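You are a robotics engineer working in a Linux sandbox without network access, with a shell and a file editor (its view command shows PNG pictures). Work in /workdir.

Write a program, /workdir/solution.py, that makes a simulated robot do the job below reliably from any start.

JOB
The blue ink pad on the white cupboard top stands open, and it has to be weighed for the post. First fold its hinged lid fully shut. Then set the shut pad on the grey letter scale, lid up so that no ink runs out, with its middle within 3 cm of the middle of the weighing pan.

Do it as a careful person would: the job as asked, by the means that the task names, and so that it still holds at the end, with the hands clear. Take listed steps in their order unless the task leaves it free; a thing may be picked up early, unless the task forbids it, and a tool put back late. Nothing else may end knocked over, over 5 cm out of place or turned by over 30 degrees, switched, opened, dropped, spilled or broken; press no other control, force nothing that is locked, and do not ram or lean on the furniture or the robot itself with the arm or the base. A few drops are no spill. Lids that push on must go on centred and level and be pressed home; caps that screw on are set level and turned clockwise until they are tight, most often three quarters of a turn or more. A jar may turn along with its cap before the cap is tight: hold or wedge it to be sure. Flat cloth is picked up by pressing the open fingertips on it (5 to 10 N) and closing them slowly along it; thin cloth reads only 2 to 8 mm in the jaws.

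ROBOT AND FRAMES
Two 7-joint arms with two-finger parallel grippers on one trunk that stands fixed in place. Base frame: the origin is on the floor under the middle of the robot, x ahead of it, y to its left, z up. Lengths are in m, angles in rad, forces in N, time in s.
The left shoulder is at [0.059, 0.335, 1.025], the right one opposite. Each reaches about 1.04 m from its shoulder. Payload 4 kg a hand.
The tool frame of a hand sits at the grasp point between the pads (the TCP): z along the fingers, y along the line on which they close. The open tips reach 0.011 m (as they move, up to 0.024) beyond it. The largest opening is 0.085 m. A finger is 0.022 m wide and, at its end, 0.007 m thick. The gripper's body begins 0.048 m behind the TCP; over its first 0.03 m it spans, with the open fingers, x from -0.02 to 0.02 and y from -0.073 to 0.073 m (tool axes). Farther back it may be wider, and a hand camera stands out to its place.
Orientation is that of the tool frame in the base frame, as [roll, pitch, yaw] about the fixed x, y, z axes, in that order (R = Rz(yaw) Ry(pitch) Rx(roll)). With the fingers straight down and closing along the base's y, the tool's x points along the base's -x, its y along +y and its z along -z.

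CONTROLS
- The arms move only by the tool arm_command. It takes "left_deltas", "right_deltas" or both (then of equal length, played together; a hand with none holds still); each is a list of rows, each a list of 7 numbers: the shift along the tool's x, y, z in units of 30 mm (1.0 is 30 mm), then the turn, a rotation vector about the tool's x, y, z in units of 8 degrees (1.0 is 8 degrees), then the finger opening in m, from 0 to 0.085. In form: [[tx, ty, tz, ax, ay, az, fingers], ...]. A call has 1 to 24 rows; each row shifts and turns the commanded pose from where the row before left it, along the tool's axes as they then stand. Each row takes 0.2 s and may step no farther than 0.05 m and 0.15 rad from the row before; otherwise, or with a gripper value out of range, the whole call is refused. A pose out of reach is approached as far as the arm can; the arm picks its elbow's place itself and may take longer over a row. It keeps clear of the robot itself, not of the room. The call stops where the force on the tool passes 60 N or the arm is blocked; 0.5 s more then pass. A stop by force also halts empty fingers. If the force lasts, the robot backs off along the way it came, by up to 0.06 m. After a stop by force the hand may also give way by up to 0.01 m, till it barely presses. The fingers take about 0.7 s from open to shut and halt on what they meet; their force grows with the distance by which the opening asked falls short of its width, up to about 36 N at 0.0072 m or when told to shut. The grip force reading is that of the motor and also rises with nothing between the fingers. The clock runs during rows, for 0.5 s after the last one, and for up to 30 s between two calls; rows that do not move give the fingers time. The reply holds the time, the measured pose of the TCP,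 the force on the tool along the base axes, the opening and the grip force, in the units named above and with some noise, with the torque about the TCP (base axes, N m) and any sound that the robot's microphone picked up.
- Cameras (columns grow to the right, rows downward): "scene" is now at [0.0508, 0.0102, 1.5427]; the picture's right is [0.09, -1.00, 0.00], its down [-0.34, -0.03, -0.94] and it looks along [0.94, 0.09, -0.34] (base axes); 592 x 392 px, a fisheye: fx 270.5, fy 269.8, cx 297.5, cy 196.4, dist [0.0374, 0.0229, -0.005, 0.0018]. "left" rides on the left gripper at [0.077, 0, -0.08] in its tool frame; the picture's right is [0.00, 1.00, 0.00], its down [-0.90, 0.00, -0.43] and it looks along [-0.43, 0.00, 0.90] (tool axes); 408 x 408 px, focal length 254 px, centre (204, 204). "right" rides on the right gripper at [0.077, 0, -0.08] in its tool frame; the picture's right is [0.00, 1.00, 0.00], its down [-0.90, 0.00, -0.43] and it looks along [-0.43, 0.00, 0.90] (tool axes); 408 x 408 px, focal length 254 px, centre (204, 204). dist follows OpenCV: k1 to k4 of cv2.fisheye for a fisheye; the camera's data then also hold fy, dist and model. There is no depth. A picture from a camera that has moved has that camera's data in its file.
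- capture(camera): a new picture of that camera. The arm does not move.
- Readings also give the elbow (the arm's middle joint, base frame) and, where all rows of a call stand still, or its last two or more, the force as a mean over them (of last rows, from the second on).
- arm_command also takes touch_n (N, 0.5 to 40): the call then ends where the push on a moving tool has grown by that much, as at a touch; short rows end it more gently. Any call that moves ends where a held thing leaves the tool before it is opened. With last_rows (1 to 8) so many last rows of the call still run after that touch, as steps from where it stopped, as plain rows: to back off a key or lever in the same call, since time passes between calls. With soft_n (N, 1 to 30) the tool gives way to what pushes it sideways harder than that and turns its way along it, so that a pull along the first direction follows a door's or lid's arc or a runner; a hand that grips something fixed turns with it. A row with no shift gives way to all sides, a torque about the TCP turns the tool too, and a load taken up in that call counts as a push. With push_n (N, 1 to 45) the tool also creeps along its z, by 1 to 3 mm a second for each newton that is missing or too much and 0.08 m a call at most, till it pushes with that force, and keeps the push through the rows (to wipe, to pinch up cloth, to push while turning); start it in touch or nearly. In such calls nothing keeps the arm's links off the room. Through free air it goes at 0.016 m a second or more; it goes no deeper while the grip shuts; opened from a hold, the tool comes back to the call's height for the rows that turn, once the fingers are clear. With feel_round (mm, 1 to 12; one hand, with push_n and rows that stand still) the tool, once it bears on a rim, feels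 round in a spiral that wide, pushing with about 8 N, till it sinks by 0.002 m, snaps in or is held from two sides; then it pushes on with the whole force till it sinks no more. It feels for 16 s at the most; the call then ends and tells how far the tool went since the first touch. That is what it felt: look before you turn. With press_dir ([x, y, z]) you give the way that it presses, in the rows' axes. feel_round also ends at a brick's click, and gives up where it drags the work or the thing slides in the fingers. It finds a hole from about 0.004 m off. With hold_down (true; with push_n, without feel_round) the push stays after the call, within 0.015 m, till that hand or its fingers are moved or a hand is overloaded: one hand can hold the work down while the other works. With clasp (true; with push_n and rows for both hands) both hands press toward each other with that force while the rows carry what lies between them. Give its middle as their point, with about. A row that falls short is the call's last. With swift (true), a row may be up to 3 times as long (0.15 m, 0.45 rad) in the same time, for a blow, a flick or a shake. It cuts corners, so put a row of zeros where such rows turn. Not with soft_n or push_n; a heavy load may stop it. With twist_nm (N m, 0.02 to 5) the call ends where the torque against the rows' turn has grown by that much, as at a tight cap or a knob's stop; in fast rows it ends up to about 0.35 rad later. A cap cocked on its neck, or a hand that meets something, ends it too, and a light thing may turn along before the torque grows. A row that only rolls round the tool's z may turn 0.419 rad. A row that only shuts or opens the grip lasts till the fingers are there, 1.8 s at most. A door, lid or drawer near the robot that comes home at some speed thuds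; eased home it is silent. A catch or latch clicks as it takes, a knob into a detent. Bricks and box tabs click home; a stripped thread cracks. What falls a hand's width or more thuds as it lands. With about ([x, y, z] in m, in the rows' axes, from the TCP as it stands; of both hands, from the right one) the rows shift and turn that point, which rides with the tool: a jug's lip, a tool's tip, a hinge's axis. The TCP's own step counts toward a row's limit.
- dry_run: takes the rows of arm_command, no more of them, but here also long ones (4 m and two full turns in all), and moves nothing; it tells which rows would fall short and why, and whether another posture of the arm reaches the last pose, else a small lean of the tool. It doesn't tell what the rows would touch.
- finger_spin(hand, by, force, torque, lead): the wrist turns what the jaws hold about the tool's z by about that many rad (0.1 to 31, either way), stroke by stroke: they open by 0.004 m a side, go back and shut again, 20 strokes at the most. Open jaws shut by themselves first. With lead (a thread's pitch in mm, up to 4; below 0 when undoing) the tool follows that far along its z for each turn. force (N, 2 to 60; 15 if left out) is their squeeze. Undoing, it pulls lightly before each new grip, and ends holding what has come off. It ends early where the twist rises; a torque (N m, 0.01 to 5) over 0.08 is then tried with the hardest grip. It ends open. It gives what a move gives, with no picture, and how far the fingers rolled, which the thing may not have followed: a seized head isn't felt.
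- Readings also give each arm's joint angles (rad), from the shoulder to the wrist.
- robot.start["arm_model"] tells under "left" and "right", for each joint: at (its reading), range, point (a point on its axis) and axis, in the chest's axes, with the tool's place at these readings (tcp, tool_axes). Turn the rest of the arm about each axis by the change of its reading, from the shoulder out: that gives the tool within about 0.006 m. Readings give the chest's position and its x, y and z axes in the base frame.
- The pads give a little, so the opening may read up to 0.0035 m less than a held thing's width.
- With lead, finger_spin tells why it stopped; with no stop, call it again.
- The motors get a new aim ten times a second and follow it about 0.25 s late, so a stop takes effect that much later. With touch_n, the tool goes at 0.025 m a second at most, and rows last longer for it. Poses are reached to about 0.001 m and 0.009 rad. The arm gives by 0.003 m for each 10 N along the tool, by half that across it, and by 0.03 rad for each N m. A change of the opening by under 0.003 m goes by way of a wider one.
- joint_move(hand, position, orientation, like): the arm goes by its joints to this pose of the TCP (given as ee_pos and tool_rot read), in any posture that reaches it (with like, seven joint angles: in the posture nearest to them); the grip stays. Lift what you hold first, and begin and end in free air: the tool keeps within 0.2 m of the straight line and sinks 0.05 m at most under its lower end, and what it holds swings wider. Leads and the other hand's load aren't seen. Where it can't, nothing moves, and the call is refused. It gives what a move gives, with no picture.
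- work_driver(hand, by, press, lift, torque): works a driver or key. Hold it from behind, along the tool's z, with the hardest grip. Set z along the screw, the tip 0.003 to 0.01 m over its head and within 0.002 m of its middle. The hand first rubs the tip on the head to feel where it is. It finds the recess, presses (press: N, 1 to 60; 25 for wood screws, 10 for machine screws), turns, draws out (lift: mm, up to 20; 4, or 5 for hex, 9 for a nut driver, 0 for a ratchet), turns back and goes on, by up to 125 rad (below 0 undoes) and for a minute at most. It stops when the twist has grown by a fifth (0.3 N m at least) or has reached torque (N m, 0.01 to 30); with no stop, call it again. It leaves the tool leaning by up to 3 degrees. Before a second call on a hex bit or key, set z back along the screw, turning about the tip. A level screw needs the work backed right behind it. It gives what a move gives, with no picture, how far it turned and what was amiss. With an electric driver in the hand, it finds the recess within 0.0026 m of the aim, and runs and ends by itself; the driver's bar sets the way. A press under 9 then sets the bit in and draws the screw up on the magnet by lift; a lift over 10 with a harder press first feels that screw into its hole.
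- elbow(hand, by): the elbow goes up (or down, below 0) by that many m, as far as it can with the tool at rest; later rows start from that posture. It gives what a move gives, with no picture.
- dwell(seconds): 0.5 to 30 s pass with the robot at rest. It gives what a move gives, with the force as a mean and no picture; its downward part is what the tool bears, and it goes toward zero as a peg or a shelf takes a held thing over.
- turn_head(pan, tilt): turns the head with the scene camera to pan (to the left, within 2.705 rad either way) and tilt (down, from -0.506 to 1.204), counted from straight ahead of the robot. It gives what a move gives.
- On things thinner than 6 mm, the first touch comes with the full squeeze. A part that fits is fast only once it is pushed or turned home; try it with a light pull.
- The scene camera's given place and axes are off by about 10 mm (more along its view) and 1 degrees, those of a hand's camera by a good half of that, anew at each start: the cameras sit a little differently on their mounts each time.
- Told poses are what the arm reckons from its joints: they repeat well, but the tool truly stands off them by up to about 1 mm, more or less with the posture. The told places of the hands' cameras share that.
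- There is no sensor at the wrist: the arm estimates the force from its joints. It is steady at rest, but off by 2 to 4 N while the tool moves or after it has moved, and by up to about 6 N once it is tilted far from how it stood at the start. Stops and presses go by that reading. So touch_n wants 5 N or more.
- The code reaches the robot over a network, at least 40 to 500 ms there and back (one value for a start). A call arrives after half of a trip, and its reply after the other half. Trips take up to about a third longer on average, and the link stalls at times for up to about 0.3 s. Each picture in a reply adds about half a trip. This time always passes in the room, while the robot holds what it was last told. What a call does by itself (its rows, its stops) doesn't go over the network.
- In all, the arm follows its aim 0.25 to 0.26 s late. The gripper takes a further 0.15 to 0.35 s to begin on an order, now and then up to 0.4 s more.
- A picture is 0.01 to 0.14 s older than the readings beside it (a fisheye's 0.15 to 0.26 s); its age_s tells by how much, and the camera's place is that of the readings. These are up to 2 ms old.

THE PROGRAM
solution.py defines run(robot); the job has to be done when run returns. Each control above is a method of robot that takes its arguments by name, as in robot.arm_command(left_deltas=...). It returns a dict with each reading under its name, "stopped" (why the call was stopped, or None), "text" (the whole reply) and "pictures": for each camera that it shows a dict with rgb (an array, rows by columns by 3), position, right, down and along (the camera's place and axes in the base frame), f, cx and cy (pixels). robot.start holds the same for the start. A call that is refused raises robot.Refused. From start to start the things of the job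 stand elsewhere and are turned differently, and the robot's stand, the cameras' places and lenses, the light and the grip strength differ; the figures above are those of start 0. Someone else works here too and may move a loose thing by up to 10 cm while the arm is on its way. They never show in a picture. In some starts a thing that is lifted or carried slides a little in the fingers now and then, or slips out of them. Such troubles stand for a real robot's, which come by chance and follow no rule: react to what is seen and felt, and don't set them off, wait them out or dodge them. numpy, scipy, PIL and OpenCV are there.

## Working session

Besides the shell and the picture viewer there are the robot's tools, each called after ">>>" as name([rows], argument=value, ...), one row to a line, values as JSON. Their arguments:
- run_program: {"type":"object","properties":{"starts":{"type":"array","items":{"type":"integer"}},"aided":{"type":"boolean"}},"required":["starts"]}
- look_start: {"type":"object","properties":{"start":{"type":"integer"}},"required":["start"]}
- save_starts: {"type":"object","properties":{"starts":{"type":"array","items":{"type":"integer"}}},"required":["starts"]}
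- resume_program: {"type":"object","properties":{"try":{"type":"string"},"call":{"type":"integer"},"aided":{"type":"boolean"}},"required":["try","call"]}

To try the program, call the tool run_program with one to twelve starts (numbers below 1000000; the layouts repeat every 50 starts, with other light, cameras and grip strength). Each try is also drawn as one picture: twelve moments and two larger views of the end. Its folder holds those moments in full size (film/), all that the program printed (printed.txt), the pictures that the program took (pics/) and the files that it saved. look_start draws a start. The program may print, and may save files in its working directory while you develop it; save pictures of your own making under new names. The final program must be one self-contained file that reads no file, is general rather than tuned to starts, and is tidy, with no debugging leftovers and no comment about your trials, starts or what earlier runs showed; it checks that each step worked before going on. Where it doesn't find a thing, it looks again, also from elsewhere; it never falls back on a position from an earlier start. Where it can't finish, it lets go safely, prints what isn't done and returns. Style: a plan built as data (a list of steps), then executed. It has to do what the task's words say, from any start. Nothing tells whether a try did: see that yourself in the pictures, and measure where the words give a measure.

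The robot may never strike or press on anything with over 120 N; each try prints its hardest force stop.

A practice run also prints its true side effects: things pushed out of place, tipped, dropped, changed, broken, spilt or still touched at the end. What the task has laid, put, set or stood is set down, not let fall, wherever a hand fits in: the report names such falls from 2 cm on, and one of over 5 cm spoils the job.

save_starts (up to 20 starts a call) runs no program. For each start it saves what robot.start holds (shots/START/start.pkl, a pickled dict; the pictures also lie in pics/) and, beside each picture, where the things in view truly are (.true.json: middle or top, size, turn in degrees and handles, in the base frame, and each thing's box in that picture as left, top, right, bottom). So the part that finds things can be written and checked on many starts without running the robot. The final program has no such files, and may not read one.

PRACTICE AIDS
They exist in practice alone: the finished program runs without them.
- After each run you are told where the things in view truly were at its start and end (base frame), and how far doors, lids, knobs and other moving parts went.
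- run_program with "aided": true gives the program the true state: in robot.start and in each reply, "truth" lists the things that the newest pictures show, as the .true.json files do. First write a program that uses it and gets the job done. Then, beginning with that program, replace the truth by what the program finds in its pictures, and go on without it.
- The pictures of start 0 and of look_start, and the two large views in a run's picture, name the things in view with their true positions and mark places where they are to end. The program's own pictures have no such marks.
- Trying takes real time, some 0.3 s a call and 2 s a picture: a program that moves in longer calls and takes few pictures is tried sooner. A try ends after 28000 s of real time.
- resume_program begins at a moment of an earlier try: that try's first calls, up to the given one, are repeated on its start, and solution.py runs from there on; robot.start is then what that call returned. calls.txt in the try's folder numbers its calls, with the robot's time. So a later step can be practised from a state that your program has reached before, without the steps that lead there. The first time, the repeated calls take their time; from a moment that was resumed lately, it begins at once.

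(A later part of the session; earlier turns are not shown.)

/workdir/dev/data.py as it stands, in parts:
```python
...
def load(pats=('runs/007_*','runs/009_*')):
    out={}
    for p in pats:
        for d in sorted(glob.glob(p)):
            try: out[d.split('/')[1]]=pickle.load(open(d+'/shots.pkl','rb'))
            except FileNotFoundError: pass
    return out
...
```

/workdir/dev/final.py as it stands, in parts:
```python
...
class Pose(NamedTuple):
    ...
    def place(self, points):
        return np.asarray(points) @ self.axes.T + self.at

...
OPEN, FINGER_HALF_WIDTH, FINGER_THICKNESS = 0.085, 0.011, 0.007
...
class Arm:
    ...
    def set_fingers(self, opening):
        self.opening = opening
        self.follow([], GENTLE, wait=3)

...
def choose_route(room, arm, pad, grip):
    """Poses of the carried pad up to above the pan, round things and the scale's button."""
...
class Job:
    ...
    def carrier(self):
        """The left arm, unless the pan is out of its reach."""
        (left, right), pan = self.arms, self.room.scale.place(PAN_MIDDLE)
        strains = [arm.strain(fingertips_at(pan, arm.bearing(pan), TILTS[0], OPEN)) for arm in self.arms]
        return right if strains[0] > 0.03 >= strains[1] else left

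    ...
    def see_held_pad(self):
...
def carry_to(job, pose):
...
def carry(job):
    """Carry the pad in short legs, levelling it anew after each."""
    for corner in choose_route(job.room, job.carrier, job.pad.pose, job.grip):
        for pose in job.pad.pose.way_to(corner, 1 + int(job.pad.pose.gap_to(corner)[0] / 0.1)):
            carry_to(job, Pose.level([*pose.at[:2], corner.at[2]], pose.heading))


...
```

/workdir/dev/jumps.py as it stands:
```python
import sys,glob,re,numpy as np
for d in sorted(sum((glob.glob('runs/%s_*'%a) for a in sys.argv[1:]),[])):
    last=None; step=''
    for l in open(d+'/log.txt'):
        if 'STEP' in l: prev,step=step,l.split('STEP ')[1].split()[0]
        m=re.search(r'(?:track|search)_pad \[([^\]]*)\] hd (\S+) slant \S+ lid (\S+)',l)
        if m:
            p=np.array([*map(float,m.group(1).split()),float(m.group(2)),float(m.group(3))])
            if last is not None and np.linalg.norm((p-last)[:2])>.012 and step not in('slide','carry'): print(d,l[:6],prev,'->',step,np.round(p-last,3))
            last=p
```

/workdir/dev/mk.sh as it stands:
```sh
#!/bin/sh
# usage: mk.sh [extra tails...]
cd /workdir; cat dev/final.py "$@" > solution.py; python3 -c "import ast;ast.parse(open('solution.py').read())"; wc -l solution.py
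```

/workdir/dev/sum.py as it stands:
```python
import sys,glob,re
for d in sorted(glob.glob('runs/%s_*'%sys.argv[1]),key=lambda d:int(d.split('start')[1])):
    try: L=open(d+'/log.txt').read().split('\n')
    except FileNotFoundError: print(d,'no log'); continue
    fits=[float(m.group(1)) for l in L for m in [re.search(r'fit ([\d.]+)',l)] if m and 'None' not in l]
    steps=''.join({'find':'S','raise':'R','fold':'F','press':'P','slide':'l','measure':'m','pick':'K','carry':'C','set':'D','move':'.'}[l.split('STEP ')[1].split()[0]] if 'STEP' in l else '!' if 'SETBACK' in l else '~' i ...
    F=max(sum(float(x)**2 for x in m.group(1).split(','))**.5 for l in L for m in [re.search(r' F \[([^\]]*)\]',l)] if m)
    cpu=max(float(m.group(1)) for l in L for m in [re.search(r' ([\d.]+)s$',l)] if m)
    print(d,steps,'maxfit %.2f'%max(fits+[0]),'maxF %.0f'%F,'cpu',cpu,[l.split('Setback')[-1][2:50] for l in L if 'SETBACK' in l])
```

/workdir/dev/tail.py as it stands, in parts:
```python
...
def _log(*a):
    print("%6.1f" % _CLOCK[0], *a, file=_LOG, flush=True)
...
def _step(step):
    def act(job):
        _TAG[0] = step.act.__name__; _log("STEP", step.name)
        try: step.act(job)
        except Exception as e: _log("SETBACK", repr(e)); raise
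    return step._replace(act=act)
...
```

```bash
cd /workdir; python3 dev/sum.py 025; python3 dev/jumps.py 025; for n in 110 132; do echo == $n; grep -B14 -A12 SETBACK runs/025_start$n/log.txt | cut -c1-170; done
```

```text
runs/025_start88 SFPl~mKCD. maxfit 0.37 maxF 12 cpu 4.9 []
runs/025_start89 SFPl~mKCD. maxfit 0.42 maxF 13 cpu 5.4 []
runs/025_start100 SFPl~~mKCD. maxfit 0.52 maxF 14 cpu 5.1 []
runs/025_start102 SFPl~mKCD. maxfit 0.57 maxF 12 cpu 4.4 []
runs/025_start107 SFPl~mKCD. maxfit 0.46 maxF 13 cpu 4.2 []
runs/025_start109 SFPmKCD. maxfit 0.47 maxF 3 cpu 4.8 []
runs/025_start110 SFPl~mK!SmKCD. maxfit 0.41 maxF 10 cpu 4.5 ["the pad is not where it was expected')"]
runs/025_start116 SFPl~mKCD. maxfit 0.46 maxF 12 cpu 4.3 []
runs/025_start120 SFPl~mKCD. maxfit 0.66 maxF 12 cpu 4.2 []
runs/025_start122 SFPl~mKCD. maxfit 0.54 maxF 12 cpu 3.8 []
runs/025_start132 SFPmK!SmKCD. maxfit 0.66 maxF 3 cpu 4.0 ["the pad is not where it was expected')"]
runs/025_start136 SFPl~mKCD. maxfit 0.47 maxF 13 cpu 4.7 []
runs/025_start110  104.4 pick -> find [-0.082 -0.02  -0.001 -0.2    0.   ]
== 110
  75.8 STEP measure the pan from close by
  80.7    move right [ 0.555  -0.3603  1.1145] err 0.6mm 0.004 F [1.1, 0.6, -1.2] w 0.0851 q [-0.2  0.1 -0.1  1.7 -0.   0.9  0.1]  
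  84.3    move left [0.7135 0.1315 1.0185] err 0.5mm 0.004 F [-0.9, -0.5, 2.6] w 0.0851 q [ 0.3  0.5  0.   1.6 -0.   0.3  0.1]  
  84.3 look 11 left
  84.3   find_scale (array([0.8091, 0.0991, 0.8176]), 0.7) 0.0s
  84.3 STEP pick the pad up
  87.1    move left [ 0.7711 -0.0355  0.9383] err 1.7mm 0.005 F [-0.7, -1.0, 2.1] w 0.0851 q [ 0.   1.2 -0.8  0.6  0.1  1.1  1.1]  
  88.7    move left [ 0.773  -0.0346  0.9384] err 0.9mm 0.007 F [-0.4, -0.5, 1.3] w 0.0851 q [ 0.   1.2 -0.8  0.6  0.1  1.1  1.1]  
  89.5    move left [ 0.7724 -0.034   0.9306] err 0.7mm 0.007 F [-1.0, -1.1, 2.0] w 0.0851 q [ 0.   1.2 -0.8  0.6  0.1  1.1  1.1]  
  89.5 look 12 left
  89.5   track_pad [ 0.7814 -0.0746  0.7998] hd 10.5 slant 0.0 lid 0.0 fit 0.35 0.0s
  91.9    move left [ 0.774  -0.0342  0.8522] err 0.6mm 0.004 F [-1.4, -1.4, 3.1] w 0.0851 q [ 0.   1.3 -0.8  0.7  0.1  0.9  1.2]  
  91.9 look 13 left
  91.9   track_pad None fit 9.00 0.1s
  91.9 SETBACK Setback('the pad is not where it was expected')
  93.5    move left [ 0.7736 -0.0341  0.9398] err 0.4mm 0.002 F [-0.6, 0.4, 2.5] w 0.0851 q [ 0.   1.2 -0.8  0.6  0.1  1.1  1.1]  
  93.5 STEP find the pad and the scale
  96.7    move left [0.606  0.1711 1.1654] err 1.9mm 0.007 F [-2.1, -0.9, 1.0] w 0.0851 q [ 0.3  0.3 -0.2  1.3  0.2  1.2 -0.5]  
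  97.5    move left [0.6047 0.1692 1.1637] err 1.4mm 0.004 F [-1.2, -1.1, 0.4] w 0.0851 q [ 0.3  0.3 -0.2  1.3  0.3  1.2 -0.5]  
  97.5 look 14 left
 100.5    move right [ 0.605  -0.1705  1.165 ] err 0.7mm 0.005 F [-0.3, 1.0, -1.3] w 0.0851 q [ 0.2  0.3 -0.2  1.3  0.3  1.2 -0.5]  
 100.5 look 15 right
 102.1    move left [0.7145 0.171  1.1655] err 1.2mm 0.006 F [-2.9, 0.5, 2.4] w 0.0851 q [ 0.2  0.6 -0.1  0.8  0.2  1.3 -0.3]  
 102.1 look 16 left
 104.4    move right [ 0.7142 -0.1698  1.165 ] err 0.5mm 0.004 F [0.7, 0.5, -1.1] w 0.0851 q [ 0.2  0.6 -0.2  0.8  0.3  1.3 -0.4]  
 104.4 look 17 right
 104.4   search_pad [ 0.6997 -0.0944  0.7991] hd 10.3 slant 0.0 lid 0.0 fit 0.17 3.6s
== 132
  71.5   track_pad [0.624  0.035  0.8013] hd 0.1 slant 0.0 lid 0.0 fit 0.34 0.0s
  73.8    move left [0.6231 0.0761 0.8533] err 0.9mm 0.002 F [-1.6, -1.6, -1.4] w 0.0853 q [-0.4  1.2 -1.1  1.4  0.3  0.8  1.3]  
  73.8 look 11 left
  73.8   track_pad [0.6239 0.0348 0.8003] hd 0.1 slant 0.0 lid 0.0 fit 0.26 0.0s
  75.0    move left [0.625  0.0761 0.8421] err 1.2mm 0.010 F [-1.9, -1.2, -0.9] w 0.0853 q [-0.4  1.2 -1.1  1.4  0.3  0.8  1.3]  
  76.4    move left [0.6233 0.0759 0.8226] err 0.7mm 0.005 F [-1.4, -1.4, -0.2] w 0.0853 q [-0.4  1.2 -1.   1.4  0.3  0.7  1.3] {'touch_n': 6} 
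  76.4 look 12 left
  76.4   track_pad [0.6236 0.0347 0.8   ] hd 0.0 slant 0.0 lid 0.0 fit 0.20 0.0s
  78.5    move left [0.6235 0.076  0.8231]  F [-1.5, -1.3, -0.6] w 0.0719 q [-0.4  1.2 -1.   1.4  0.3  0.7  1.3]  
  78.5 look 13 left
  78.5   track_pad [0.623  0.0343 0.8   ] hd 0.1 slant 0.0 lid 0.0 fit 0.17 0.1s
  80.3    move left [0.6229 0.0761 0.8611] err 0.8mm 0.001 F [-1.3, -0.9, -1.1] w 0.0699 q [-0.4  1.2 -1.1  1.4  0.3  0.8  1.3]  
  80.3 look 14 left
  80.3   track_pad [0.6198 0.038  0.7999] hd 5.3 slant 0.0 lid 0.0 fit 0.39 0.1s
  80.3 SETBACK Setback('the pad is not where it was expected')
  81.5    move left [0.6232 0.0761 0.8612] err 0.3mm 0.003 F [-1.5, -1.3, -1.2] w 0.0 q [-0.4  1.2 -1.1  1.4  0.3  0.8  1.3]  stopped in row 1 (left hand): the held thing
  83.8    move left [0.6231 0.0761 0.8612]  F [-1.6, -1.2, -1.2] w 0.0847 q [-0.4  1.2 -1.1  1.4  0.3  0.8  1.3]  
  85.2    move left [0.6227 0.0762 0.9784] err 0.6mm 0.002 F [-0.8, -0.4, -0.5] w 0.0847 q [-0.4  1.  -1.2  1.3  0.2  1.   1.2]  
  85.2 STEP find the pad and the scale
  88.8    move left [0.6045 0.1705 1.1647] err 0.5mm 0.008 F [-1.1, 0.0, -0.8] w 0.0847 q [ 0.1  0.3 -0.5  1.3  0.4  1.2 -0.6]  
  88.8 look 15 left
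  91.2    move right [ 0.6048 -0.1707  1.1645] err 0.8mm 0.004 F [-1.9, 0.7, 1.5] w 0.0853 q [ 0.4  0.3  0.1  1.3  0.2  1.1 -0.4]  
  91.2 look 16 right
  92.9    move left [0.7146 0.1696 1.1644] err 0.6mm 0.008 F [-0.7, -0.5, 1.1] w 0.0847 q [ 0.1  0.6 -0.5  0.8  0.5  1.3 -0.4]  
  92.9 look 17 left
  94.7    move right [ 0.7148 -0.1693  1.1645] err 0.8mm 0.005 F [-1.5, 0.5, 0.5] w 0.0853 q [ 0.3  0.6  0.1  0.8  0.1  1.3 -0.3]  
  94.7 look 18 right
```

```bash
cd /workdir; cat > dev/tail_drop.py <<'E'

# stress: the first carry lets the pad go at a chosen place (scale frame)
_CASES = {(0.736, -0.154): (0.055, 0.0), (0.804, -0.134): (0.018, -0.05), (0.823, -0.138): (0.03, -0.095), (0.618, -0.284): (0.03, -0.075),
          (0.852, -0.089): (0.0, -0.11), (0.757, -0.001): (-0.03, -0.09), (0.878, -0.205): (0.0, 0.04), (0.942, -0.107): (0.04, -0.06)}
_DONE = []
def _carry(job):
    if _DONE: return carry(job)
    _DONE.append(1)
    c = [x for x in job.arms[0].robot.start["truth"] if x["name"] == "ink pad"][0]["centre"]
    spot = _CASES[min(_CASES, key=lambda k: np.hypot(k[0] - c[0], k[1] - c[1]))]
    corner, goal = choose_route(job.room, job.carrier, job.pad.pose, job.grip)
    at = job.room.scale.place([*spot, 0]); at[2] = goal.at[2]
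    carry_to(job, Pose(at, goal.axes)); _log("DROP at", spot)
    job.carrier.set_fingers(OPEN); job.carrier.set_fingers(OPEN); job.carrier.set_fingers(0); job.see_held_pad()
PLAN = [_step(s._replace(act=_carry)) if s.name.startswith("carry") else s for s in PLAN]
E
dev/mk.sh dev/tail.py dev/tail_drop.py; cat dev/sum.py
```

```text
1107 solution.py
import sys,glob,re
for d in sorted(glob.glob('runs/%s_*'%sys.argv[1]),key=lambda d:int(d.split('start')[1])):
    try: L=open(d+'/log.txt').read().split('\n')
    except FileNotFoundError: print(d,'no log'); continue
    fits=[float(m.group(1)) for l in L for m in [re.search(r'fit ([\d.]+)',l)] if m and 'None' not in l]
    steps=''.join({'find':'S','raise':'R','fold':'F','press':'P','slide':'l','measure':'m','pick':'K','carry':'C','set':'D','move':'.'}[l.split('STEP ')[1].split()[0]] if 'STEP' in l else '!' if 'SETBACK' in l else '~' if 'choose_slide' in l else '' for l in L)
    F=max(sum(float(x)**2 for x in m.group(1).split(','))**.5 for l in L for m in [re.search(r' F \[([^\]]*)\]',l)] if m)
    cpu=max(float(m.group(1)) for l in L for m in [re.search(r' ([\d.]+)s$',l)] if m)
    print(d,steps,'maxfit %.2f'%max(fits+[0]),'maxF %.0f'%F,'cpu',cpu,[l.split('Setback')[-1][2:50] for l in L if 'SETBACK' in l])
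```

>>> run_program(starts=[102,88,107,109,89,122,116,136], aided=true)

```text
start 102: the program ran to its end; ended at 158 s after 106 calls; force stops 0; side effects: none; picture: runs/026_start102/film.png
truly, at the start (base frame, m): ink pad lid middle [0.781, -0.154, 0.848], turned to 95.1 degrees (shut 0.0, open 170.0); ink pad middle [0.736, -0.154, 0.807], turned -90.0 degrees; letter scale pan top [0.756, 0.073, 0.818], turned -90.0 degrees; letter scale tare button middle [0.652, 0.018, 0.819], slid to -0.0 (shut 0.0, open 0.002); pickup card middle [0.69, -0.36, 0.8], turned 0.0 degrees; letter scale middle [0.738, 0.073, 0.809], turned -90.0 degrees; new tape roll middle [0.708, -0.51, 0.824], turned 0.0 degrees
truly, at the end (base frame, m): ink pad lid middle [0.757, 0.075, 0.833], turned to -0.0 degrees (shut 0.0, open 170.0); ink pad middle [0.758, 0.076, 0.825], turned -32.0 degrees; letter scale pan top [0.756, 0.073, 0.818], turned -90.0 degrees; pickup card middle [0.69, -0.36, 0.8], turned 0.0 degrees; new tape roll middle [0.708, -0.51, 0.824], turned 0.0 degrees; teaspoon middle [0.698, -0.615, 0.807], turned 3.0 degrees; red-edged seal sticker middle [0.879, -0.472, 0.828], turned -82.0 degrees
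truly, parts that move: ink pad lid turns from 0 (shut) to 170 (open) degrees: 95.1 at the start, -0 to 95.1 on the way, -0 at the end; letter scale tare button slides from 0 (shut) to 2 (open) mm: -0 at the start, -0 to -0 on the way, -0 at the end; top supply cupboard drawer slides from 0 (shut) to 308 (open) mm: 0 at the start, 0 to 0 on the way, 0 at the end; left supply cupboard door turns from 0 (shut) to 108 (open) degrees: 0 at the start, 0 to 0 on the way, 0 at the end
Could not carry the pad over the pan: the pad slipped out of the fingers.
Done: the pad is shut and lies 1 mm from the middle of the pan.

start 88: the program ran to its end; ended at 227 s after 126 calls; force stops 0; side effects: none; picture: runs/026_start88/film.png
truly, at the start (base frame, m): ink pad lid middle [0.849, -0.134, 0.848], turned to 95.1 degrees (shut 0.0, open 170.0); ink pad middle [0.804, -0.134, 0.807], turned -90.0 degrees; letter scale pan top [0.856, 0.071, 0.818], turned -90.0 degrees; letter scale tare button middle [0.752, 0.016, 0.819], slid to -0.0 (shut 0.0, open 0.002)
truly, at the end (base frame, m): ink pad lid middle [0.859, 0.075, 0.833], turned to -0.0 degrees (shut 0.0, open 170.0); ink pad middle [0.859, 0.076, 0.825], turned -30.0 degrees; letter scale pan top [0.856, 0.071, 0.818], turned -90.0 degrees; pickup card middle [0.79, -0.36, 0.8], turned 0.0 degrees; new tape roll middle [0.808, -0.51, 0.824], turned 0.0 degrees
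truly, parts that move: ink pad lid turns from 0 (shut) to 170 (open) degrees: 95.1 at the start, -0 to 95.1 on the way, -0 at the end; letter scale tare button slides from 0 (shut) to 2 (open) mm: -0 at the start, -0 to -0 on the way, -0 at the end; top supply cupboard drawer slides from 0 (shut) to 308 (open) mm: 0 at the start, 0 to 0 on the way, 0 at the end; left supply cupboard door turns from 0 (shut) to 108 (open) degrees: 0 at the start, 0 to 0 on the way, 0 at the end
Could not carry the pad over the pan: the pad slipped out of the fingers.
Done: the pad is shut and lies 2 mm from the middle of the pan.

start 107: the program ran to its end; ended at 162 s after 104 calls; force stops 0; side effects: none; picture: runs/026_start107/film.png
truly, at the start (base frame, m): ink pad lid middle [0.868, -0.138, 0.848], turned to 95.1 degrees (shut 0.0, open 170.0); ink pad middle [0.823, -0.138, 0.807], turned -90.0 degrees; letter scale pan top [0.806, 0.044, 0.818], turned -90.0 degrees; letter scale middle [0.788, 0.044, 0.809], turned -90.0 degrees
truly, at the end (base frame, m): ink pad lid middle [0.809, 0.047, 0.833], turned to -0.0 degrees (shut 0.0, open 170.0); ink pad middle [0.809, 0.048, 0.825], turned -32.0 degrees; letter scale pan top [0.806, 0.044, 0.818], turned -90.0 degrees; pickup card middle [0.74, -0.36, 0.8], turned 0.0 degrees; new tape roll middle [0.758, -0.51, 0.824], turned 0.0 degrees
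truly, parts that move: ink pad lid turns from 0 (shut) to 170 (open) degrees: 95.1 at the start, -0 to 95.1 on the way, -0 at the end; letter scale tare button slides from 0 (shut) to 2 (open) mm: -0 at the start, -0 to -0 on the way, -0 at the end; top supply cupboard drawer slides from 0 (shut) to 308 (open) mm: 0 at the start, 0 to 0 on the way, 0 at the end; left supply cupboard door turns from 0 (shut) to 108 (open) degrees: 0 at the start, 0 to 0 on the way, 0 at the end
Could not carry the pad over the pan: the pad slipped out of the fingers.
Done: the pad is shut and lies 2 mm from the middle of the pan.

start 109: the program ran to its end; ended at 235 s after 147 calls; force stops 0; side effects: none; picture: runs/026_start109/film.png
truly, at the start (base frame, m): ink pad lid middle [0.663, -0.284, 0.848], turned to 95.1 degrees (shut 0.0, open 170.0); ink pad middle [0.618, -0.284, 0.807], turned -90.0 degrees; letter scale pan top [0.756, -0.004, 0.818], turned -90.0 degrees; letter scale tare button middle [0.652, -0.059, 0.819], slid to -0.0 (shut 0.0, open 0.002); letter scale middle [0.738, -0.004, 0.809], turned -90.0 degrees; new tape roll middle [0.708, -0.56, 0.824], turned 0.0 degrees; pickup card middle [0.69, -0.41, 0.8], turned 0.0 degrees; teaspoon middle [0.698, -0.665, 0.807], turned 3.0 degrees; mug middle [0.668, -0.77, 0.847], turned 100.0 degrees; rubber stamp middle [0.858, -0.184, 0.839], turned -90.0 degrees
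truly, at the end (base frame, m): ink pad lid middle [0.759, -0.003, 0.833], turned to -0.0 degrees (shut 0.0, open 170.0); ink pad middle [0.76, -0.002, 0.825], turned -37.0 degrees; letter scale pan top [0.756, -0.004, 0.818], turned -90.0 degrees; pickup card middle [0.69, -0.41, 0.8], turned 0.0 degrees; new tape roll middle [0.708, -0.56, 0.824], turned 0.0 degrees; letter scale tare button middle [0.652, -0.059, 0.819], slid to -0.0 (shut 0.0, open 0.002)
truly, parts that move: ink pad lid turns from 0 (shut) to 170 (open) degrees: 95.1 at the start, -0 to 95.1 on the way, -0 at the end; letter scale tare button slides from 0 (shut) to 2 (open) mm: -0 at the start, -0 to -0 on the way, -0 at the end; top supply cupboard drawer slides from 0 (shut) to 308 (open) mm: 0 at the start, 0 to 0 on the way, 0 at the end; left supply cupboard door turns from 0 (shut) to 108 (open) degrees: 0 at the start, 0 to 0 on the way, 0 at the end
Could not carry the pad over the pan: the pad slipped out of the fingers.
Could not pick the pad up: the pad slipped out of the fingers.
Done: the pad is shut and lies 1 mm from the middle of the pan.

start 89: the program ran to its end; ended at 164 s after 106 calls; force stops 0; side effects: none; picture: runs/026_start89/film.png
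truly, at the start (base frame, m): ink pad lid middle [0.897, -0.089, 0.848], turned to 95.1 degrees (shut 0.0, open 170.0); ink pad middle [0.852, -0.089, 0.807], turned -90.0 degrees; letter scale pan top [0.906, 0.14, 0.818], turned -90.0 degrees
truly, at the end (base frame, m): ink pad lid middle [0.91, 0.143, 0.833], turned to -0.0 degrees (shut 0.0, open 170.0); ink pad middle [0.91, 0.144, 0.825], turned -24.0 degrees; letter scale pan top [0.906, 0.14, 0.818], turned -90.0 degrees; pickup card middle [0.79, -0.36, 0.8], turned 0.0 degrees; new tape roll middle [0.808, -0.51, 0.824], turned 0.0 degrees
truly, parts that move: ink pad lid turns from 0 (shut) to 170 (open) degrees: 95.1 at the start, -0 to 95.1 on the way, -0 at the end; letter scale tare button slides from 0 (shut) to 2 (open) mm: -0 at the start, -0 to -0 on the way, -0 at the end; top supply cupboard drawer slides from 0 (shut) to 308 (open) mm: 0 at the start, 0 to 0 on the way, 0 at the end; left supply cupboard door turns from 0 (shut) to 108 (open) degrees: 0 at the start, 0 to 0 on the way, 0 at the end
Could not carry the pad over the pan: the pad slipped out of the fingers.
Done: the pad is shut and lies 3 mm from the middle of the pan.

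start 122: the program ran to its end; ended at 208 s after 109 calls; force stops 0; side effects: none; picture: runs/026_start122/film.png
truly, at the start (base frame, m): ink pad lid middle [0.802, -0.001, 0.848], turned to 95.1 degrees (shut 0.0, open 170.0); ink pad middle [0.757, -0.001, 0.807], turned -90.0 degrees; letter scale pan top [0.945, 0.14, 0.818], turned -90.0 degrees; letter scale tare button middle [0.841, 0.085, 0.819], slid to -0.0 (shut 0.0, open 0.002)
truly, at the end (base frame, m): ink pad lid middle [0.947, 0.141, 0.833], turned to -0.0 degrees (shut 0.0, open 170.0); ink pad middle [0.948, 0.141, 0.825], turned -24.0 degrees; letter scale pan top [0.945, 0.14, 0.818], turned -90.0 degrees; pickup card middle [0.79, -0.36, 0.8], turned 0.0 degrees; new tape roll middle [0.808, -0.51, 0.824], turned 0.0 degrees
truly, parts that move: ink pad lid turns from 0 (shut) to 170 (open) degrees: 95.1 at the start, -0 to 95.1 on the way, -0 at the end; letter scale tare button slides from 0 (shut) to 2 (open) mm: -0 at the start, -0 to -0 on the way, -0 at the end; left supply cupboard door turns from 0 (shut) to 108 (open) degrees: 0 at the start, 0 to 0 on the way, 0 at the end; top supply cupboard drawer slides from 0 (shut) to 308 (open) mm: 0 at the start, 0 to 0 on the way, 0 at the end
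Could not carry the pad over the pan: the pad slipped out of the fingers.
Done: the pad is shut and lies 0 mm from the middle of the pan.

start 116: the program ran to its end; ended at 286 s after 164 calls; force stops 0; side effects: none; picture: runs/026_start116/film.png
truly, at the start (base frame, m): ink pad lid middle [0.923, -0.205, 0.848], turned to 95.1 degrees (shut 0.0, open 170.0); ink pad middle [0.878, -0.205, 0.807], turned -90.0 degrees; letter scale pan top [0.756, 0.08, 0.818], turned -90.0 degrees; letter scale tare button middle [0.652, 0.025, 0.819], slid to -0.0 (shut 0.0, open 0.002); letter scale middle [0.738, 0.08, 0.809], turned -90.0 degrees; rubber stamp middle [0.858, -0.1, 0.839], turned -90.0 degrees
truly, at the end (base frame, m): ink pad lid middle [0.759, 0.082, 0.833], turned to -0.0 degrees (shut 0.0, open 170.0); ink pad middle [0.76, 0.082, 0.825], turned -31.0 degrees; letter scale pan top [0.756, 0.08, 0.818], turned -90.0 degrees; pickup card middle [0.69, -0.36, 0.8], turned 0.0 degrees; new tape roll middle [0.708, -0.51, 0.824], turned 0.0 degrees; teaspoon middle [0.698, -0.615, 0.807], turned 3.0 degrees; red-edged seal sticker middle [0.879, -0.472, 0.828], turned -82.0 degrees
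truly, parts that move: ink pad lid turns from 0 (shut) to 170 (open) degrees: 95.1 at the start, -0 to 95.1 on the way, -0 at the end; letter scale tare button slides from 0 (shut) to 2 (open) mm: -0 at the start, -0 to -0 on the way, -0 at the end; top supply cupboard drawer slides from 0 (shut) to 308 (open) mm: 0 at the start, 0 to 0 on the way, 0 at the end; left supply cupboard door turns from 0 (shut) to 108 (open) degrees: 0 at the start, 0 to 0 on the way, 0 at the end
Could not pick the pad up: the pad slipped out of the fingers.
Could not pick the pad up: the pad is not where it was expected.
Could not carry the pad over the pan: the pad slipped out of the fingers.
Done: the pad is shut and lies 1 mm from the middle of the pan.

start 136: the program ran to its end; ended at 203 s after 112 calls; force stops 0; side effects: none; picture: runs/026_start136/film.png
truly, at the start (base frame, m): ink pad lid middle [0.987, -0.107, 0.848], turned to 95.1 degrees (shut 0.0, open 170.0); ink pad middle [0.942, -0.107, 0.807], turned -90.0 degrees; letter scale pan top [0.915, 0.19, 0.818], turned -90.0 degrees
truly, at the end (base frame, m): ink pad lid middle [0.916, 0.194, 0.833], turned to -0.0 degrees (shut 0.0, open 170.0); ink pad middle [0.916, 0.195, 0.825], turned -20.0 degrees; letter scale pan top [0.915, 0.19, 0.818], turned -90.0 degrees; new tape roll middle [0.758, -0.46, 0.824], turned 0.0 degrees; pickup card middle [0.74, -0.31, 0.8], turned 0.0 degrees; teaspoon middle [0.748, -0.565, 0.807], turned 3.0 degrees
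truly, parts that move: ink pad lid turns from 0 (shut) to 170 (open) degrees: 95.1 at the start, -0 to 95.1 on the way, -0 at the end; letter scale tare button slides from 0 (shut) to 2 (open) mm: -0 at the start, -0 to -0 on the way, -0 at the end; top supply cupboard drawer slides from 0 (shut) to 308 (open) mm: 0 at the start, 0 to 0 on the way, 0 at the end
Could not carry the pad over the pan: the pad slipped out of the fingers.
Done: the pad is shut and lies 2 mm from the middle of the pan.
```

```bash
cd /workdir; python3 dev/sum.py 026; python3 dev/jumps.py 026; for n in 107 109 89 122; do echo == $n; grep -A400 DROP runs/026_start$n/log.txt | grep -E "DROP|STEP|SETBACK|track_pad|search_pad|choose_slide" | cut -c1-130 | head -24; done; echo; grep -B9 -A2 SETBACK runs/026_start116/log.txt | cut -c1-150 | head -30
```

```text
runs/026_start88 SFPl~mKC!Sl~mKCD. maxfit 0.46 maxF 14 cpu 4.6 ["the pad slipped out of the fingers')"]
runs/026_start89 SFPl~mKC!SmKCD. maxfit 0.39 maxF 12 cpu 5.0 ["the pad slipped out of the fingers')"]
runs/026_start102 SFPl~mKC!SmKCD. maxfit 0.52 maxF 12 cpu 4.3 ["the pad slipped out of the fingers')"]
runs/026_start107 SFPl~mKC!SmKCD. maxfit 0.80 maxF 12 cpu 4.8 ["the pad slipped out of the fingers')"]
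runs/026_start109 SFPl~mKC!SmK!SmKCD. maxfit 0.43 maxF 14 cpu 4.5 ["the pad slipped out of the fingers')", "the pad slipped out of the fingers')"]
runs/026_start116 SFPl~mK!SmK!SmKC!SmKCD. maxfit 0.57 maxF 13 cpu 4.7 ["the pad slipped out of the fingers')", "the pad is not where it was expected')", "the pad slipped out of the fingers')"]
runs/026_start122 SFPmKC!Sl~mKCD. maxfit 0.51 maxF 13 cpu 4.6 ["the pad slipped out of the fingers')"]
runs/026_start136 SFPl~mKC!SmKCD. maxfit 0.53 maxF 13 cpu 4.8 ["the pad slipped out of the fingers')"]
runs/026_start107  114.7 carry -> find [-6.00e-03 -3.00e-02 -3.00e-02  1.95e+01  0.00e+00]
runs/026_start109   53.9 find -> fold [ 7.7e-02  1.0e-03  0.0e+00  0.0e+00 -9.5e+01]
runs/026_start109  126.5 carry -> find [ 0.019  0.045 -0.042  8.6    0.   ]
runs/026_start116  156.4 measure -> pick [-0.063 -0.021 -0.001 -0.6    0.   ]
runs/026_start116  169.1 pick -> find [-0.03  -0.01   0.003 -0.4    0.   ]
runs/026_start116  229.2 carry -> find [ 0.015  0.072 -0.042  6.9    0.   ]
runs/026_start122   66.8 find -> fold [-2.20e-02  8.70e-02  0.00e+00 -8.00e-01 -9.56e+01]
runs/026_start122  137.7 carry -> find [-1.30e-02 -4.20e-02 -1.40e-02  2.29e+01  6.16e+01]
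runs/026_start136   74.8 fold -> press [ 1.3e-02  8.6e-02 -1.0e-03  1.3e+00  0.0e+00]
runs/026_start89  118.9 carry -> find [-0.01  -0.012 -0.025  7.     0.   ]
== 107
  97.2 DROP at (0.03, -0.095)
 102.3 SETBACK Setback('the pad slipped out of the fingers')
 105.9 STEP find the pad and the scale
 114.7   search_pad [ 0.8158 -0.0775  0.8077] hd 77.7 slant 10.2 lid 0.0 fit 0.39 4.1s
 123.7   track_pad [ 0.8128 -0.0778  0.8116] hd 78.0 slant 12.5 lid 0.0 fit 0.52 0.1s
 123.7 STEP measure the pan from close by
 134.0 STEP pick the pad up
 137.1   track_pad [ 0.813  -0.077   0.8135] hd 77.9 slant 12.4 lid 0.0 fit 0.80 0.1s
 139.3   track_pad [ 0.813  -0.0772  0.8099] hd 78.6 slant 12.6 lid 0.0 fit 0.19 0.1s
 142.2   track_pad [ 0.8131 -0.0774  0.8105] hd 78.5 slant 12.5 lid 0.0 fit 0.15 0.1s
 144.6   track_pad [ 0.8136 -0.078   0.8108] hd 78.5 slant 12.4 lid 0.0 fit 0.18 0.1s
 146.2   track_pad [ 0.814  -0.0784  0.8375] hd 78.8 slant 0.0 lid 0.0 fit 0.17 0.1s
 146.2 STEP carry the pad over the pan
 148.3   track_pad [ 0.8106 -0.015   0.8387] hd 68.4 slant 0.0 lid 0.0 fit 0.13 0.1s
 150.3   track_pad [0.8085 0.0501 0.8368] hd 58.3 slant 0.0 lid 0.0 fit 0.20 0.1s
 150.3 STEP set the pad on the middle of the pan
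 158.0   track_pad [0.81   0.0483 0.8212] hd 58.2 slant 0.0 lid 0.0 fit 0.34 0.1s
 158.0 STEP move the hands clear
== 109
== 89
 100.6 DROP at (0.0, -0.11)
 105.9 SETBACK Setback('the pad slipped out of the fingers')
 109.6 STEP find the pad and the scale
 118.9   search_pad [0.8823 0.021  0.8133] hd 72.8 slant 11.8 lid 0.0 fit 0.23 4.3s
 128.3   track_pad [0.8834 0.0192 0.8078] hd 73.1 slant 12.2 lid 0.0 fit 0.36 0.1s
 128.3 STEP measure the pan from close by
 132.5 STEP pick the pad up
 136.1   track_pad [0.8826 0.0202 0.8101] hd 73.2 slant 12.0 lid 0.0 fit 0.19 0.1s
 138.3   track_pad [0.8825 0.0198 0.8097] hd 73.4 slant 12.1 lid 0.0 fit 0.17 0.1s
 140.9   track_pad [0.8823 0.0198 0.8102] hd 73.4 slant 12.3 lid 0.0 fit 0.20 0.1s
 143.4   track_pad [0.8829 0.0203 0.8104] hd 73.1 slant 12.2 lid 0.0 fit 0.26 0.1s
 145.1   track_pad [0.8826 0.0201 0.8374] hd 73.0 slant 0.0 lid 0.0 fit 0.13 0.1s
 145.1 STEP carry the pad over the pan
 147.2   track_pad [0.895  0.0812 0.8378] hd 69.5 slant 0.0 lid 0.0 fit 0.13 0.1s
 149.2   track_pad [0.9088 0.144  0.8386] hd 66.0 slant 0.0 lid 0.0 fit 0.20 0.1s
 149.2 STEP set the pad on the middle of the pan
 158.6   track_pad [0.9105 0.1445 0.8198] hd 66.2 slant 0.0 lid 0.0 fit 0.39 0.1s
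 158.6 STEP move the hands clear
== 122
 115.8 DROP at (-0.03, -0.09)
 122.1 SETBACK Setback('the pad slipped out of the fingers')
 126.2 STEP find the pad and the scale
 137.7   search_pad [0.8879 0.0042 0.811 ] hd 82.6 slant 0.0 lid 61.6 fit 0.34 4.2s
 148.9   track_pad [0.8925 0.0082 0.7994] hd 82.6 slant 0.0 lid 0.0 fit 0.11 0.1s
 148.9 STEP slide the pad to where it can be taken
 148.9   choose_slide (array([ 0.8925, -0.0318,  0.7994]), 83) 0.1s
 155.6   track_pad [0.8919 0.0082 0.7992] hd 82.7 slant 0.0 lid 0.0 fit 0.10 0.1s
 168.7   track_pad [ 0.8944 -0.0266  0.8015] hd 83.1 slant 0.0 lid 0.0 fit 0.40 0.1s
 168.7 STEP measure the pan from close by
 172.2 STEP pick the pad up
 176.1   track_pad [ 0.8944 -0.0261  0.8018] hd 83.1 slant 0.0 lid 0.0 fit 0.51 0.1s
 178.9   track_pad [ 0.8946 -0.0264  0.8002] hd 83.2 slant 0.0 lid 0.0 fit 0.24 0.1s
 182.3   track_pad [ 0.8942 -0.0269  0.7998] hd 83.2 slant 0.0 lid 0.0 fit 0.20 0.1s
 185.2   track_pad [ 0.8946 -0.0267  0.7998] hd 83.2 slant 0.0 lid 0.0 fit 0.18 0.1s
 187.4   track_pad [ 0.8944 -0.0263  0.8368] hd 83.2 slant 0.0 lid 0.0 fit 0.14 0.1s
 187.4 STEP carry the pad over the pan
 190.5   track_pad [0.9212 0.0574 0.8366] hd 74.7 slant 0.0 lid 0.0 fit 0.13 0.1s
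 193.6   track_pad [0.9489 0.1418 0.8369] hd 66.3 slant 0.0 lid 0.0 fit 0.18 0.1s
 193.6 STEP set the pad on the middle of the pan
 203.1   track_pad [0.9482 0.1404 0.8196] hd 66.3 slant 0.0 lid 0.0 fit 0.39 0.1s
 203.1 STEP move the hands clear

 108.0   track_pad [ 0.7815 -0.2018  0.8011] hd 26.5 slant 0.0 lid 0.0 fit 0.27 0.0s
 109.5    move left [ 0.7623 -0.1649  0.8437] err 0.9mm 0.006 F [0.0, 0.4, 0.5] w 0.0852 q [ 0.3  1.2 -0.6  0.8  0.1  0.5  0.8]  
 111.3    move left [ 0.7626 -0.165   0.823 ] err 0.4mm 0.007 F [0.1, 0.5, 0.7] w 0.0852 q [ 0.3  1.3 -0.6  0.8  0.1  0.5  0.8] {'touch_n': 6} 
 111.3 look 14 left ('truth', [0.782, -0.202, 0.807], 27.0, 0, -0.0)
 111.3   track_pad [ 0.7813 -0.2019  0.8004] hd 26.6 slant 0.0 lid 0.0 fit 0.24 0.1s
 113.6    move left [ 0.7633 -0.1647  0.8236]  F [0.8, 1.5, 0.7] w 0.0721 q [ 0.3  1.3 -0.6  0.8  0.1  0.5  0.8]  
 113.6 look 15 left ('truth', [0.782, -0.202, 0.807], 27.0, 0, 0.0)
 113.6   track_pad [ 0.7811 -0.2016  0.8007] hd 26.7 slant 0.0 lid 0.0 fit 0.21 0.1s
 116.1    move left [ 0.763  -0.1647  0.8601] err 1.6mm 0.007 F [0.8, 1.3, 0.4] w 0.0 q [ 0.3  1.2 -0.6  0.8  0.1  0.6  0.8]  stopped in row 4 (left h
 116.1 SETBACK Setback('the pad slipped out of the fingers')
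 118.2    move left [ 0.763  -0.1647  0.8602]  F [0.7, 1.3, 0.4] w 0.0852 q [ 0.3  1.2 -0.6  0.8  0.1  0.6  0.8]  
 119.5    move left [ 0.7627 -0.1647  0.94  ] err 0.8mm 0.003 F [0.7, 0.0, -0.7] w 0.0852 q [ 0.3  1.1 -0.6  0.7  0.   0.7  0.7]  
--
 149.4   find_scale (array([0.759 , 0.083 , 0.8187]), 0.0) 0.1s
 149.4 STEP pick the pad up
 152.9    move left [ 0.7636 -0.1643  0.9396] err 0.7mm 0.008 F [1.0, 0.5, -0.3] w 0.0852 q [ 0.3  1.1 -0.7  0.7  0.1  0.7  0.6]  
 153.9    move left [ 0.764  -0.165   0.9321] err 0.6mm 0.007 F [0.4, 0.4, 0.0] w 0.0852 q [ 0.3  1.1 -0.7  0.7  0.1  0.7  0.7]  
 153.9 look 22 left ('truth', [0.781, -0.201, 0.807], 27.0, 0, -0.0)
 153.9   track_pad [ 0.7807 -0.2012  0.8015] hd 26.4 slant 0.0 lid 0.0 fit 0.38 0.1s
 156.4    move left [ 0.7623 -0.1638  0.8529] err 0.6mm 0.004 F [0.4, 0.3, 1.6] w 0.0852 q [ 0.2  1.2 -0.7  0.8  0.2  0.6  0.7]  
 156.4 look 23 left ('truth', [0.686, -0.232, 0.807], 26.0, 0, -0.0)
 156.4   track_pad [ 0.7174 -0.2221  0.8007] hd 25.8 slant 0.0 lid 0.0 fit 0.57 0.1s
 156.4 SETBACK Setback('the pad is not where it was expected')
 158.4    move left [ 0.7613 -0.1652  0.9424] err 1.9mm 0.000 F [1.2, 0.9, 0.4] w 0.0852 q [ 0.3  1.1 -0.6  0.7  0.1  0.7  0.7]  
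 159.3    move left [ 0.7633 -0.1637  0.9407] err 1.3mm 0.000 F [0.2, -0.1, -0.4] w 0.0852 q [ 0.3  1.1 -0.7  0.7  0.1  0.7  0.7]  
--
 206.0    move left [ 0.6676 -0.1952  0.8223]  F [0.3, 0.0, -0.6] w 0.0721 q [ 0.3  1.1 -0.6  1.2  0.3  0.2  0.5]  
 206.0 look 33 left ('truth', [0.686, -0.233, 0.807], 26.0, 0, -0.0)
 206.0   track_pad [ 0.6858 -0.2334  0.8004] hd 25.8 slant 0.0 lid 0.0 fit 0.18 0.1s
 207.9    move left [ 0.6671 -0.1946  0.861 ] err 0.9mm 0.003 F [1.8, 0.7, -1.9] w 0.0721 q [ 0.3  1.1 -0.6  1.2  0.3  0.3  0.5]  
```

```bash
cd /workdir; grep -B12 -A1 SETBACK runs/026_start109/log.txt | cut -c1-200; grep -c . runs/026_start109/printed.txt; grep -n "look" runs/026_start122/log.txt | sed -n 14,24p
```

```text
 104.0    move left [ 0.6882 -0.245   0.8224] err 0.8mm 0.006 F [-1.2, 0.0, 1.4] w 0.0851 q [ 0.4  1.3 -0.7  0.7  0.1  0.7  1. ] {'touch_n': 6} 
 104.0 look 14 left ('truth', [0.696, -0.284, 0.807], 10.0, 0, -0.0)
 104.0   track_pad [ 0.6953 -0.2853  0.8004] hd 9.8 slant 0.0 lid 0.0 fit 0.17 0.1s
 106.0    move left [ 0.688  -0.2448  0.8223]  F [-1.7, -0.8, -0.8] w 0.072 q [ 0.4  1.3 -0.7  0.7  0.1  0.7  1. ]  
 106.0 look 15 left ('truth', [0.695, -0.285, 0.807], 10.0, 0, -0.0)
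 106.0   track_pad [ 0.6943 -0.2861  0.8007] hd 10.1 slant 0.0 lid 0.0 fit 0.18 0.1s
 107.9    move left [ 0.6879 -0.245   0.8589] err 0.5mm 0.000 F [0.2, 0.2, -0.1] w 0.072 q [ 0.4  1.3 -0.7  0.7  0.1  0.8  0.9]  
 107.9 look 16 left ('truth', [0.695, -0.285, 0.844], 10.0, 0, -0.0)
 107.9   track_pad [ 0.6945 -0.2859  0.8379] hd 10.0 slant 0.0 lid 0.0 fit 0.23 0.1s
 107.9 STEP carry the pad over the pan
 107.9   choose_route [(array([ 0.727 , -0.1441,  0.8369]), 31), (array([ 0.7595, -0.0023,  0.8369]), 53)] 0.1s
 110.8    move left [ 0.7112 -0.1588  0.8588] err 110.9mm 0.411 F [-0.1, 0.1, 2.2] w 0.0 q [ 0.3  1.1 -0.5  1.1  0.   0.3  0.7]  stopped in row 9 (left hand): the held thing left the tool; the command
 110.8 SETBACK Setback('the pad slipped out of the fingers')
 113.1    move left [ 0.7122 -0.1577  0.8584]  F [0.9, -0.1, 0.3] w 0.0851 q [ 0.3  1.1 -0.6  1.1  0.   0.3  0.7]  
--
 153.8   track_pad [ 0.7099 -0.2437  0.8017] hd 18.7 slant 0.0 lid 0.0 fit 0.38 0.1s
 156.2    move left [ 0.6974 -0.2054  0.8538] err 1.2mm 0.004 F [-0.1, -0.5, 2.0] w 0.0851 q [ 0.3  1.2 -0.7  0.9  0.2  0.5  0.8]  
 156.2 look 24 left ('truth', [0.71, -0.243, 0.807], 19.0, 0, -0.0)
 156.2   track_pad [ 0.7096 -0.2438  0.8008] hd 18.7 slant 0.0 lid 0.0 fit 0.26 0.1s
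 157.6    move left [ 0.6957 -0.2047  0.8429] err 0.6mm 0.006 F [-0.7, -0.3, 0.9] w 0.0851 q [ 0.3  1.2 -0.7  0.9  0.2  0.5  0.8]  
 159.3    move left [ 0.6964 -0.2046  0.8226] err 0.3mm 0.005 F [0.2, -0.6, 2.2] w 0.0851 q [ 0.3  1.3 -0.7  0.9  0.2  0.5  0.8] {'touch_n': 6} 
 159.3 look 25 left ('truth', [0.71, -0.243, 0.807], 19.0, 0, -0.0)
 159.3   track_pad [ 0.7096 -0.2434  0.8006] hd 18.8 slant 0.0 lid 0.0 fit 0.18 0.1s
 161.3    move left [ 0.6963 -0.2046  0.8226]  F [-0.1, -1.2, 1.8] w 0.072 q [ 0.3  1.3 -0.7  0.9  0.2  0.5  0.8]  
 161.3 look 26 left ('truth', [0.709, -0.243, 0.807], 19.0, 0, -0.0)
 161.3   track_pad [ 0.7092 -0.2441  0.8007] hd 18.9 slant 0.0 lid 0.0 fit 0.17 0.1s
 163.7    move left [ 0.6968 -0.2041  0.8594] err 1.0mm 0.002 F [0.2, -2.4, 2.3] w 0.0 q [ 0.3  1.2 -0.7  0.9  0.2  0.5  0.8]  stopped in row 4 (left hand): the held thing left the tool; the commanded
 163.7 SETBACK Setback('the pad slipped out of the fingers')
 165.8    move left [ 0.6969 -0.204   0.8598]  F [1.0, -1.6, 1.3] w 0.0848 q [ 0.3  1.2 -0.7  0.9  0.2  0.5  0.8]  
3
67: 107.9 look 13 left ('truth', [0.735, 0.085, 0.807], -1.0, 0, -0.0)
70: 110.2 look 14 left ('truth', [0.735, 0.085, 0.844], -1.0, 0, -0.0)
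75: 115.8 look 15 left ('truth', [0.901, 0.048, 0.824], 60.0, 14, 12.1)
87: 130.6 look 16 left ('truth', [0.892, 0.009, 0.807], 83.0, 0, -0.0)
89: 133.3 look 17 right ('truth', [0.892, 0.009, 0.807], 83.0, 0, -0.0)
91: 135.5 look 18 left ('truth', [0.892, 0.009, 0.807], 83.0, 0, -0.0)
93: 137.7 look 19 right ('truth', [0.892, 0.009, 0.807], 83.0, 0, -0.0)
98: 148.9 look 20 left ('truth', [0.892, 0.009, 0.807], 83.0, 0, -0.0)
105: 155.6 look 21 left ('truth', [0.892, 0.009, 0.807], 83.0, 0, -0.0)
113: 168.7 look 22 left ('truth', [0.894, -0.026, 0.807], 83.0, 0, -0.0)
117: 172.2 look 23 left ('truth', [0.894, -0.026, 0.807], 83.0, 0, -0.0)
```

```bash
cd /workdir; python3 - <<'E'
import glob,pickle,numpy as np,collections
n=0; moved=collections.Counter()
for d in sorted(glob.glob('runs/*')):
    try: sh=pickle.load(open(d+'/shots.pkl','rb'))
    except Exception: continue
    P=collections.defaultdict(list)
    for s in sh:
        for t in s.get('truth') or []:
            if t['name'] in('rubber stamp','letter scale','letter scale pan','new tape roll'): P[t['name']].append(t.get('centre') or t.get('top'))
    if P: n+=1
    for k,v in P.items():
        r=np.ptp(np.array(v,float),axis=0).max()
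        if r>.004: print(d,k,round(r,3))
print(n,'aided runs')
E
python3 -m pyflakes dev/final.py 2>&1 | head
```

```text
runs/021_start55 rubber stamp 0.073
61 aided runs
python3.13: No module named pyflakes
```

```bash
cd /workdir; dev/mk.sh; cmp solution.py dev/final.py && echo identical; grep -nE "truth|open\(|pickle|DEBUG|print\(" solution.py; awk 'length>110' solution.py; python3 - <<'E'
import ast,re
s=open('/workdir/solution.py').read(); t=ast.parse(s)
names={n.name for n in ast.walk(t) if isinstance(n,(ast.FunctionDef,ast.ClassDef))}|{n.id for n in ast.walk(t) if isinstance(n,ast.Name) and isinstance(n.ctx,ast.Store)}|{a.asname or a.name for n in ast.walk(t) if isinstance(n,(ast.Import,ast.ImportFrom)) for a in n.names}
print('used once:',[n for n in names if len(re.findall(r'\b%s\b'%n,s))<2])
E
```

```text
1041 solution.py
identical
1024:            print(f"Could not {step.name}: {mishap}.")
1035:            print(f"Done: the pad is shut and lies {distance:.0f} mm from the middle of the pan.")
1040:            print(f"Could not draw back: {mishap}.")
1041:    print("Not done: " + "; ".join(step.name for step in undone) + ".")
used once: ['__matmul__']
```

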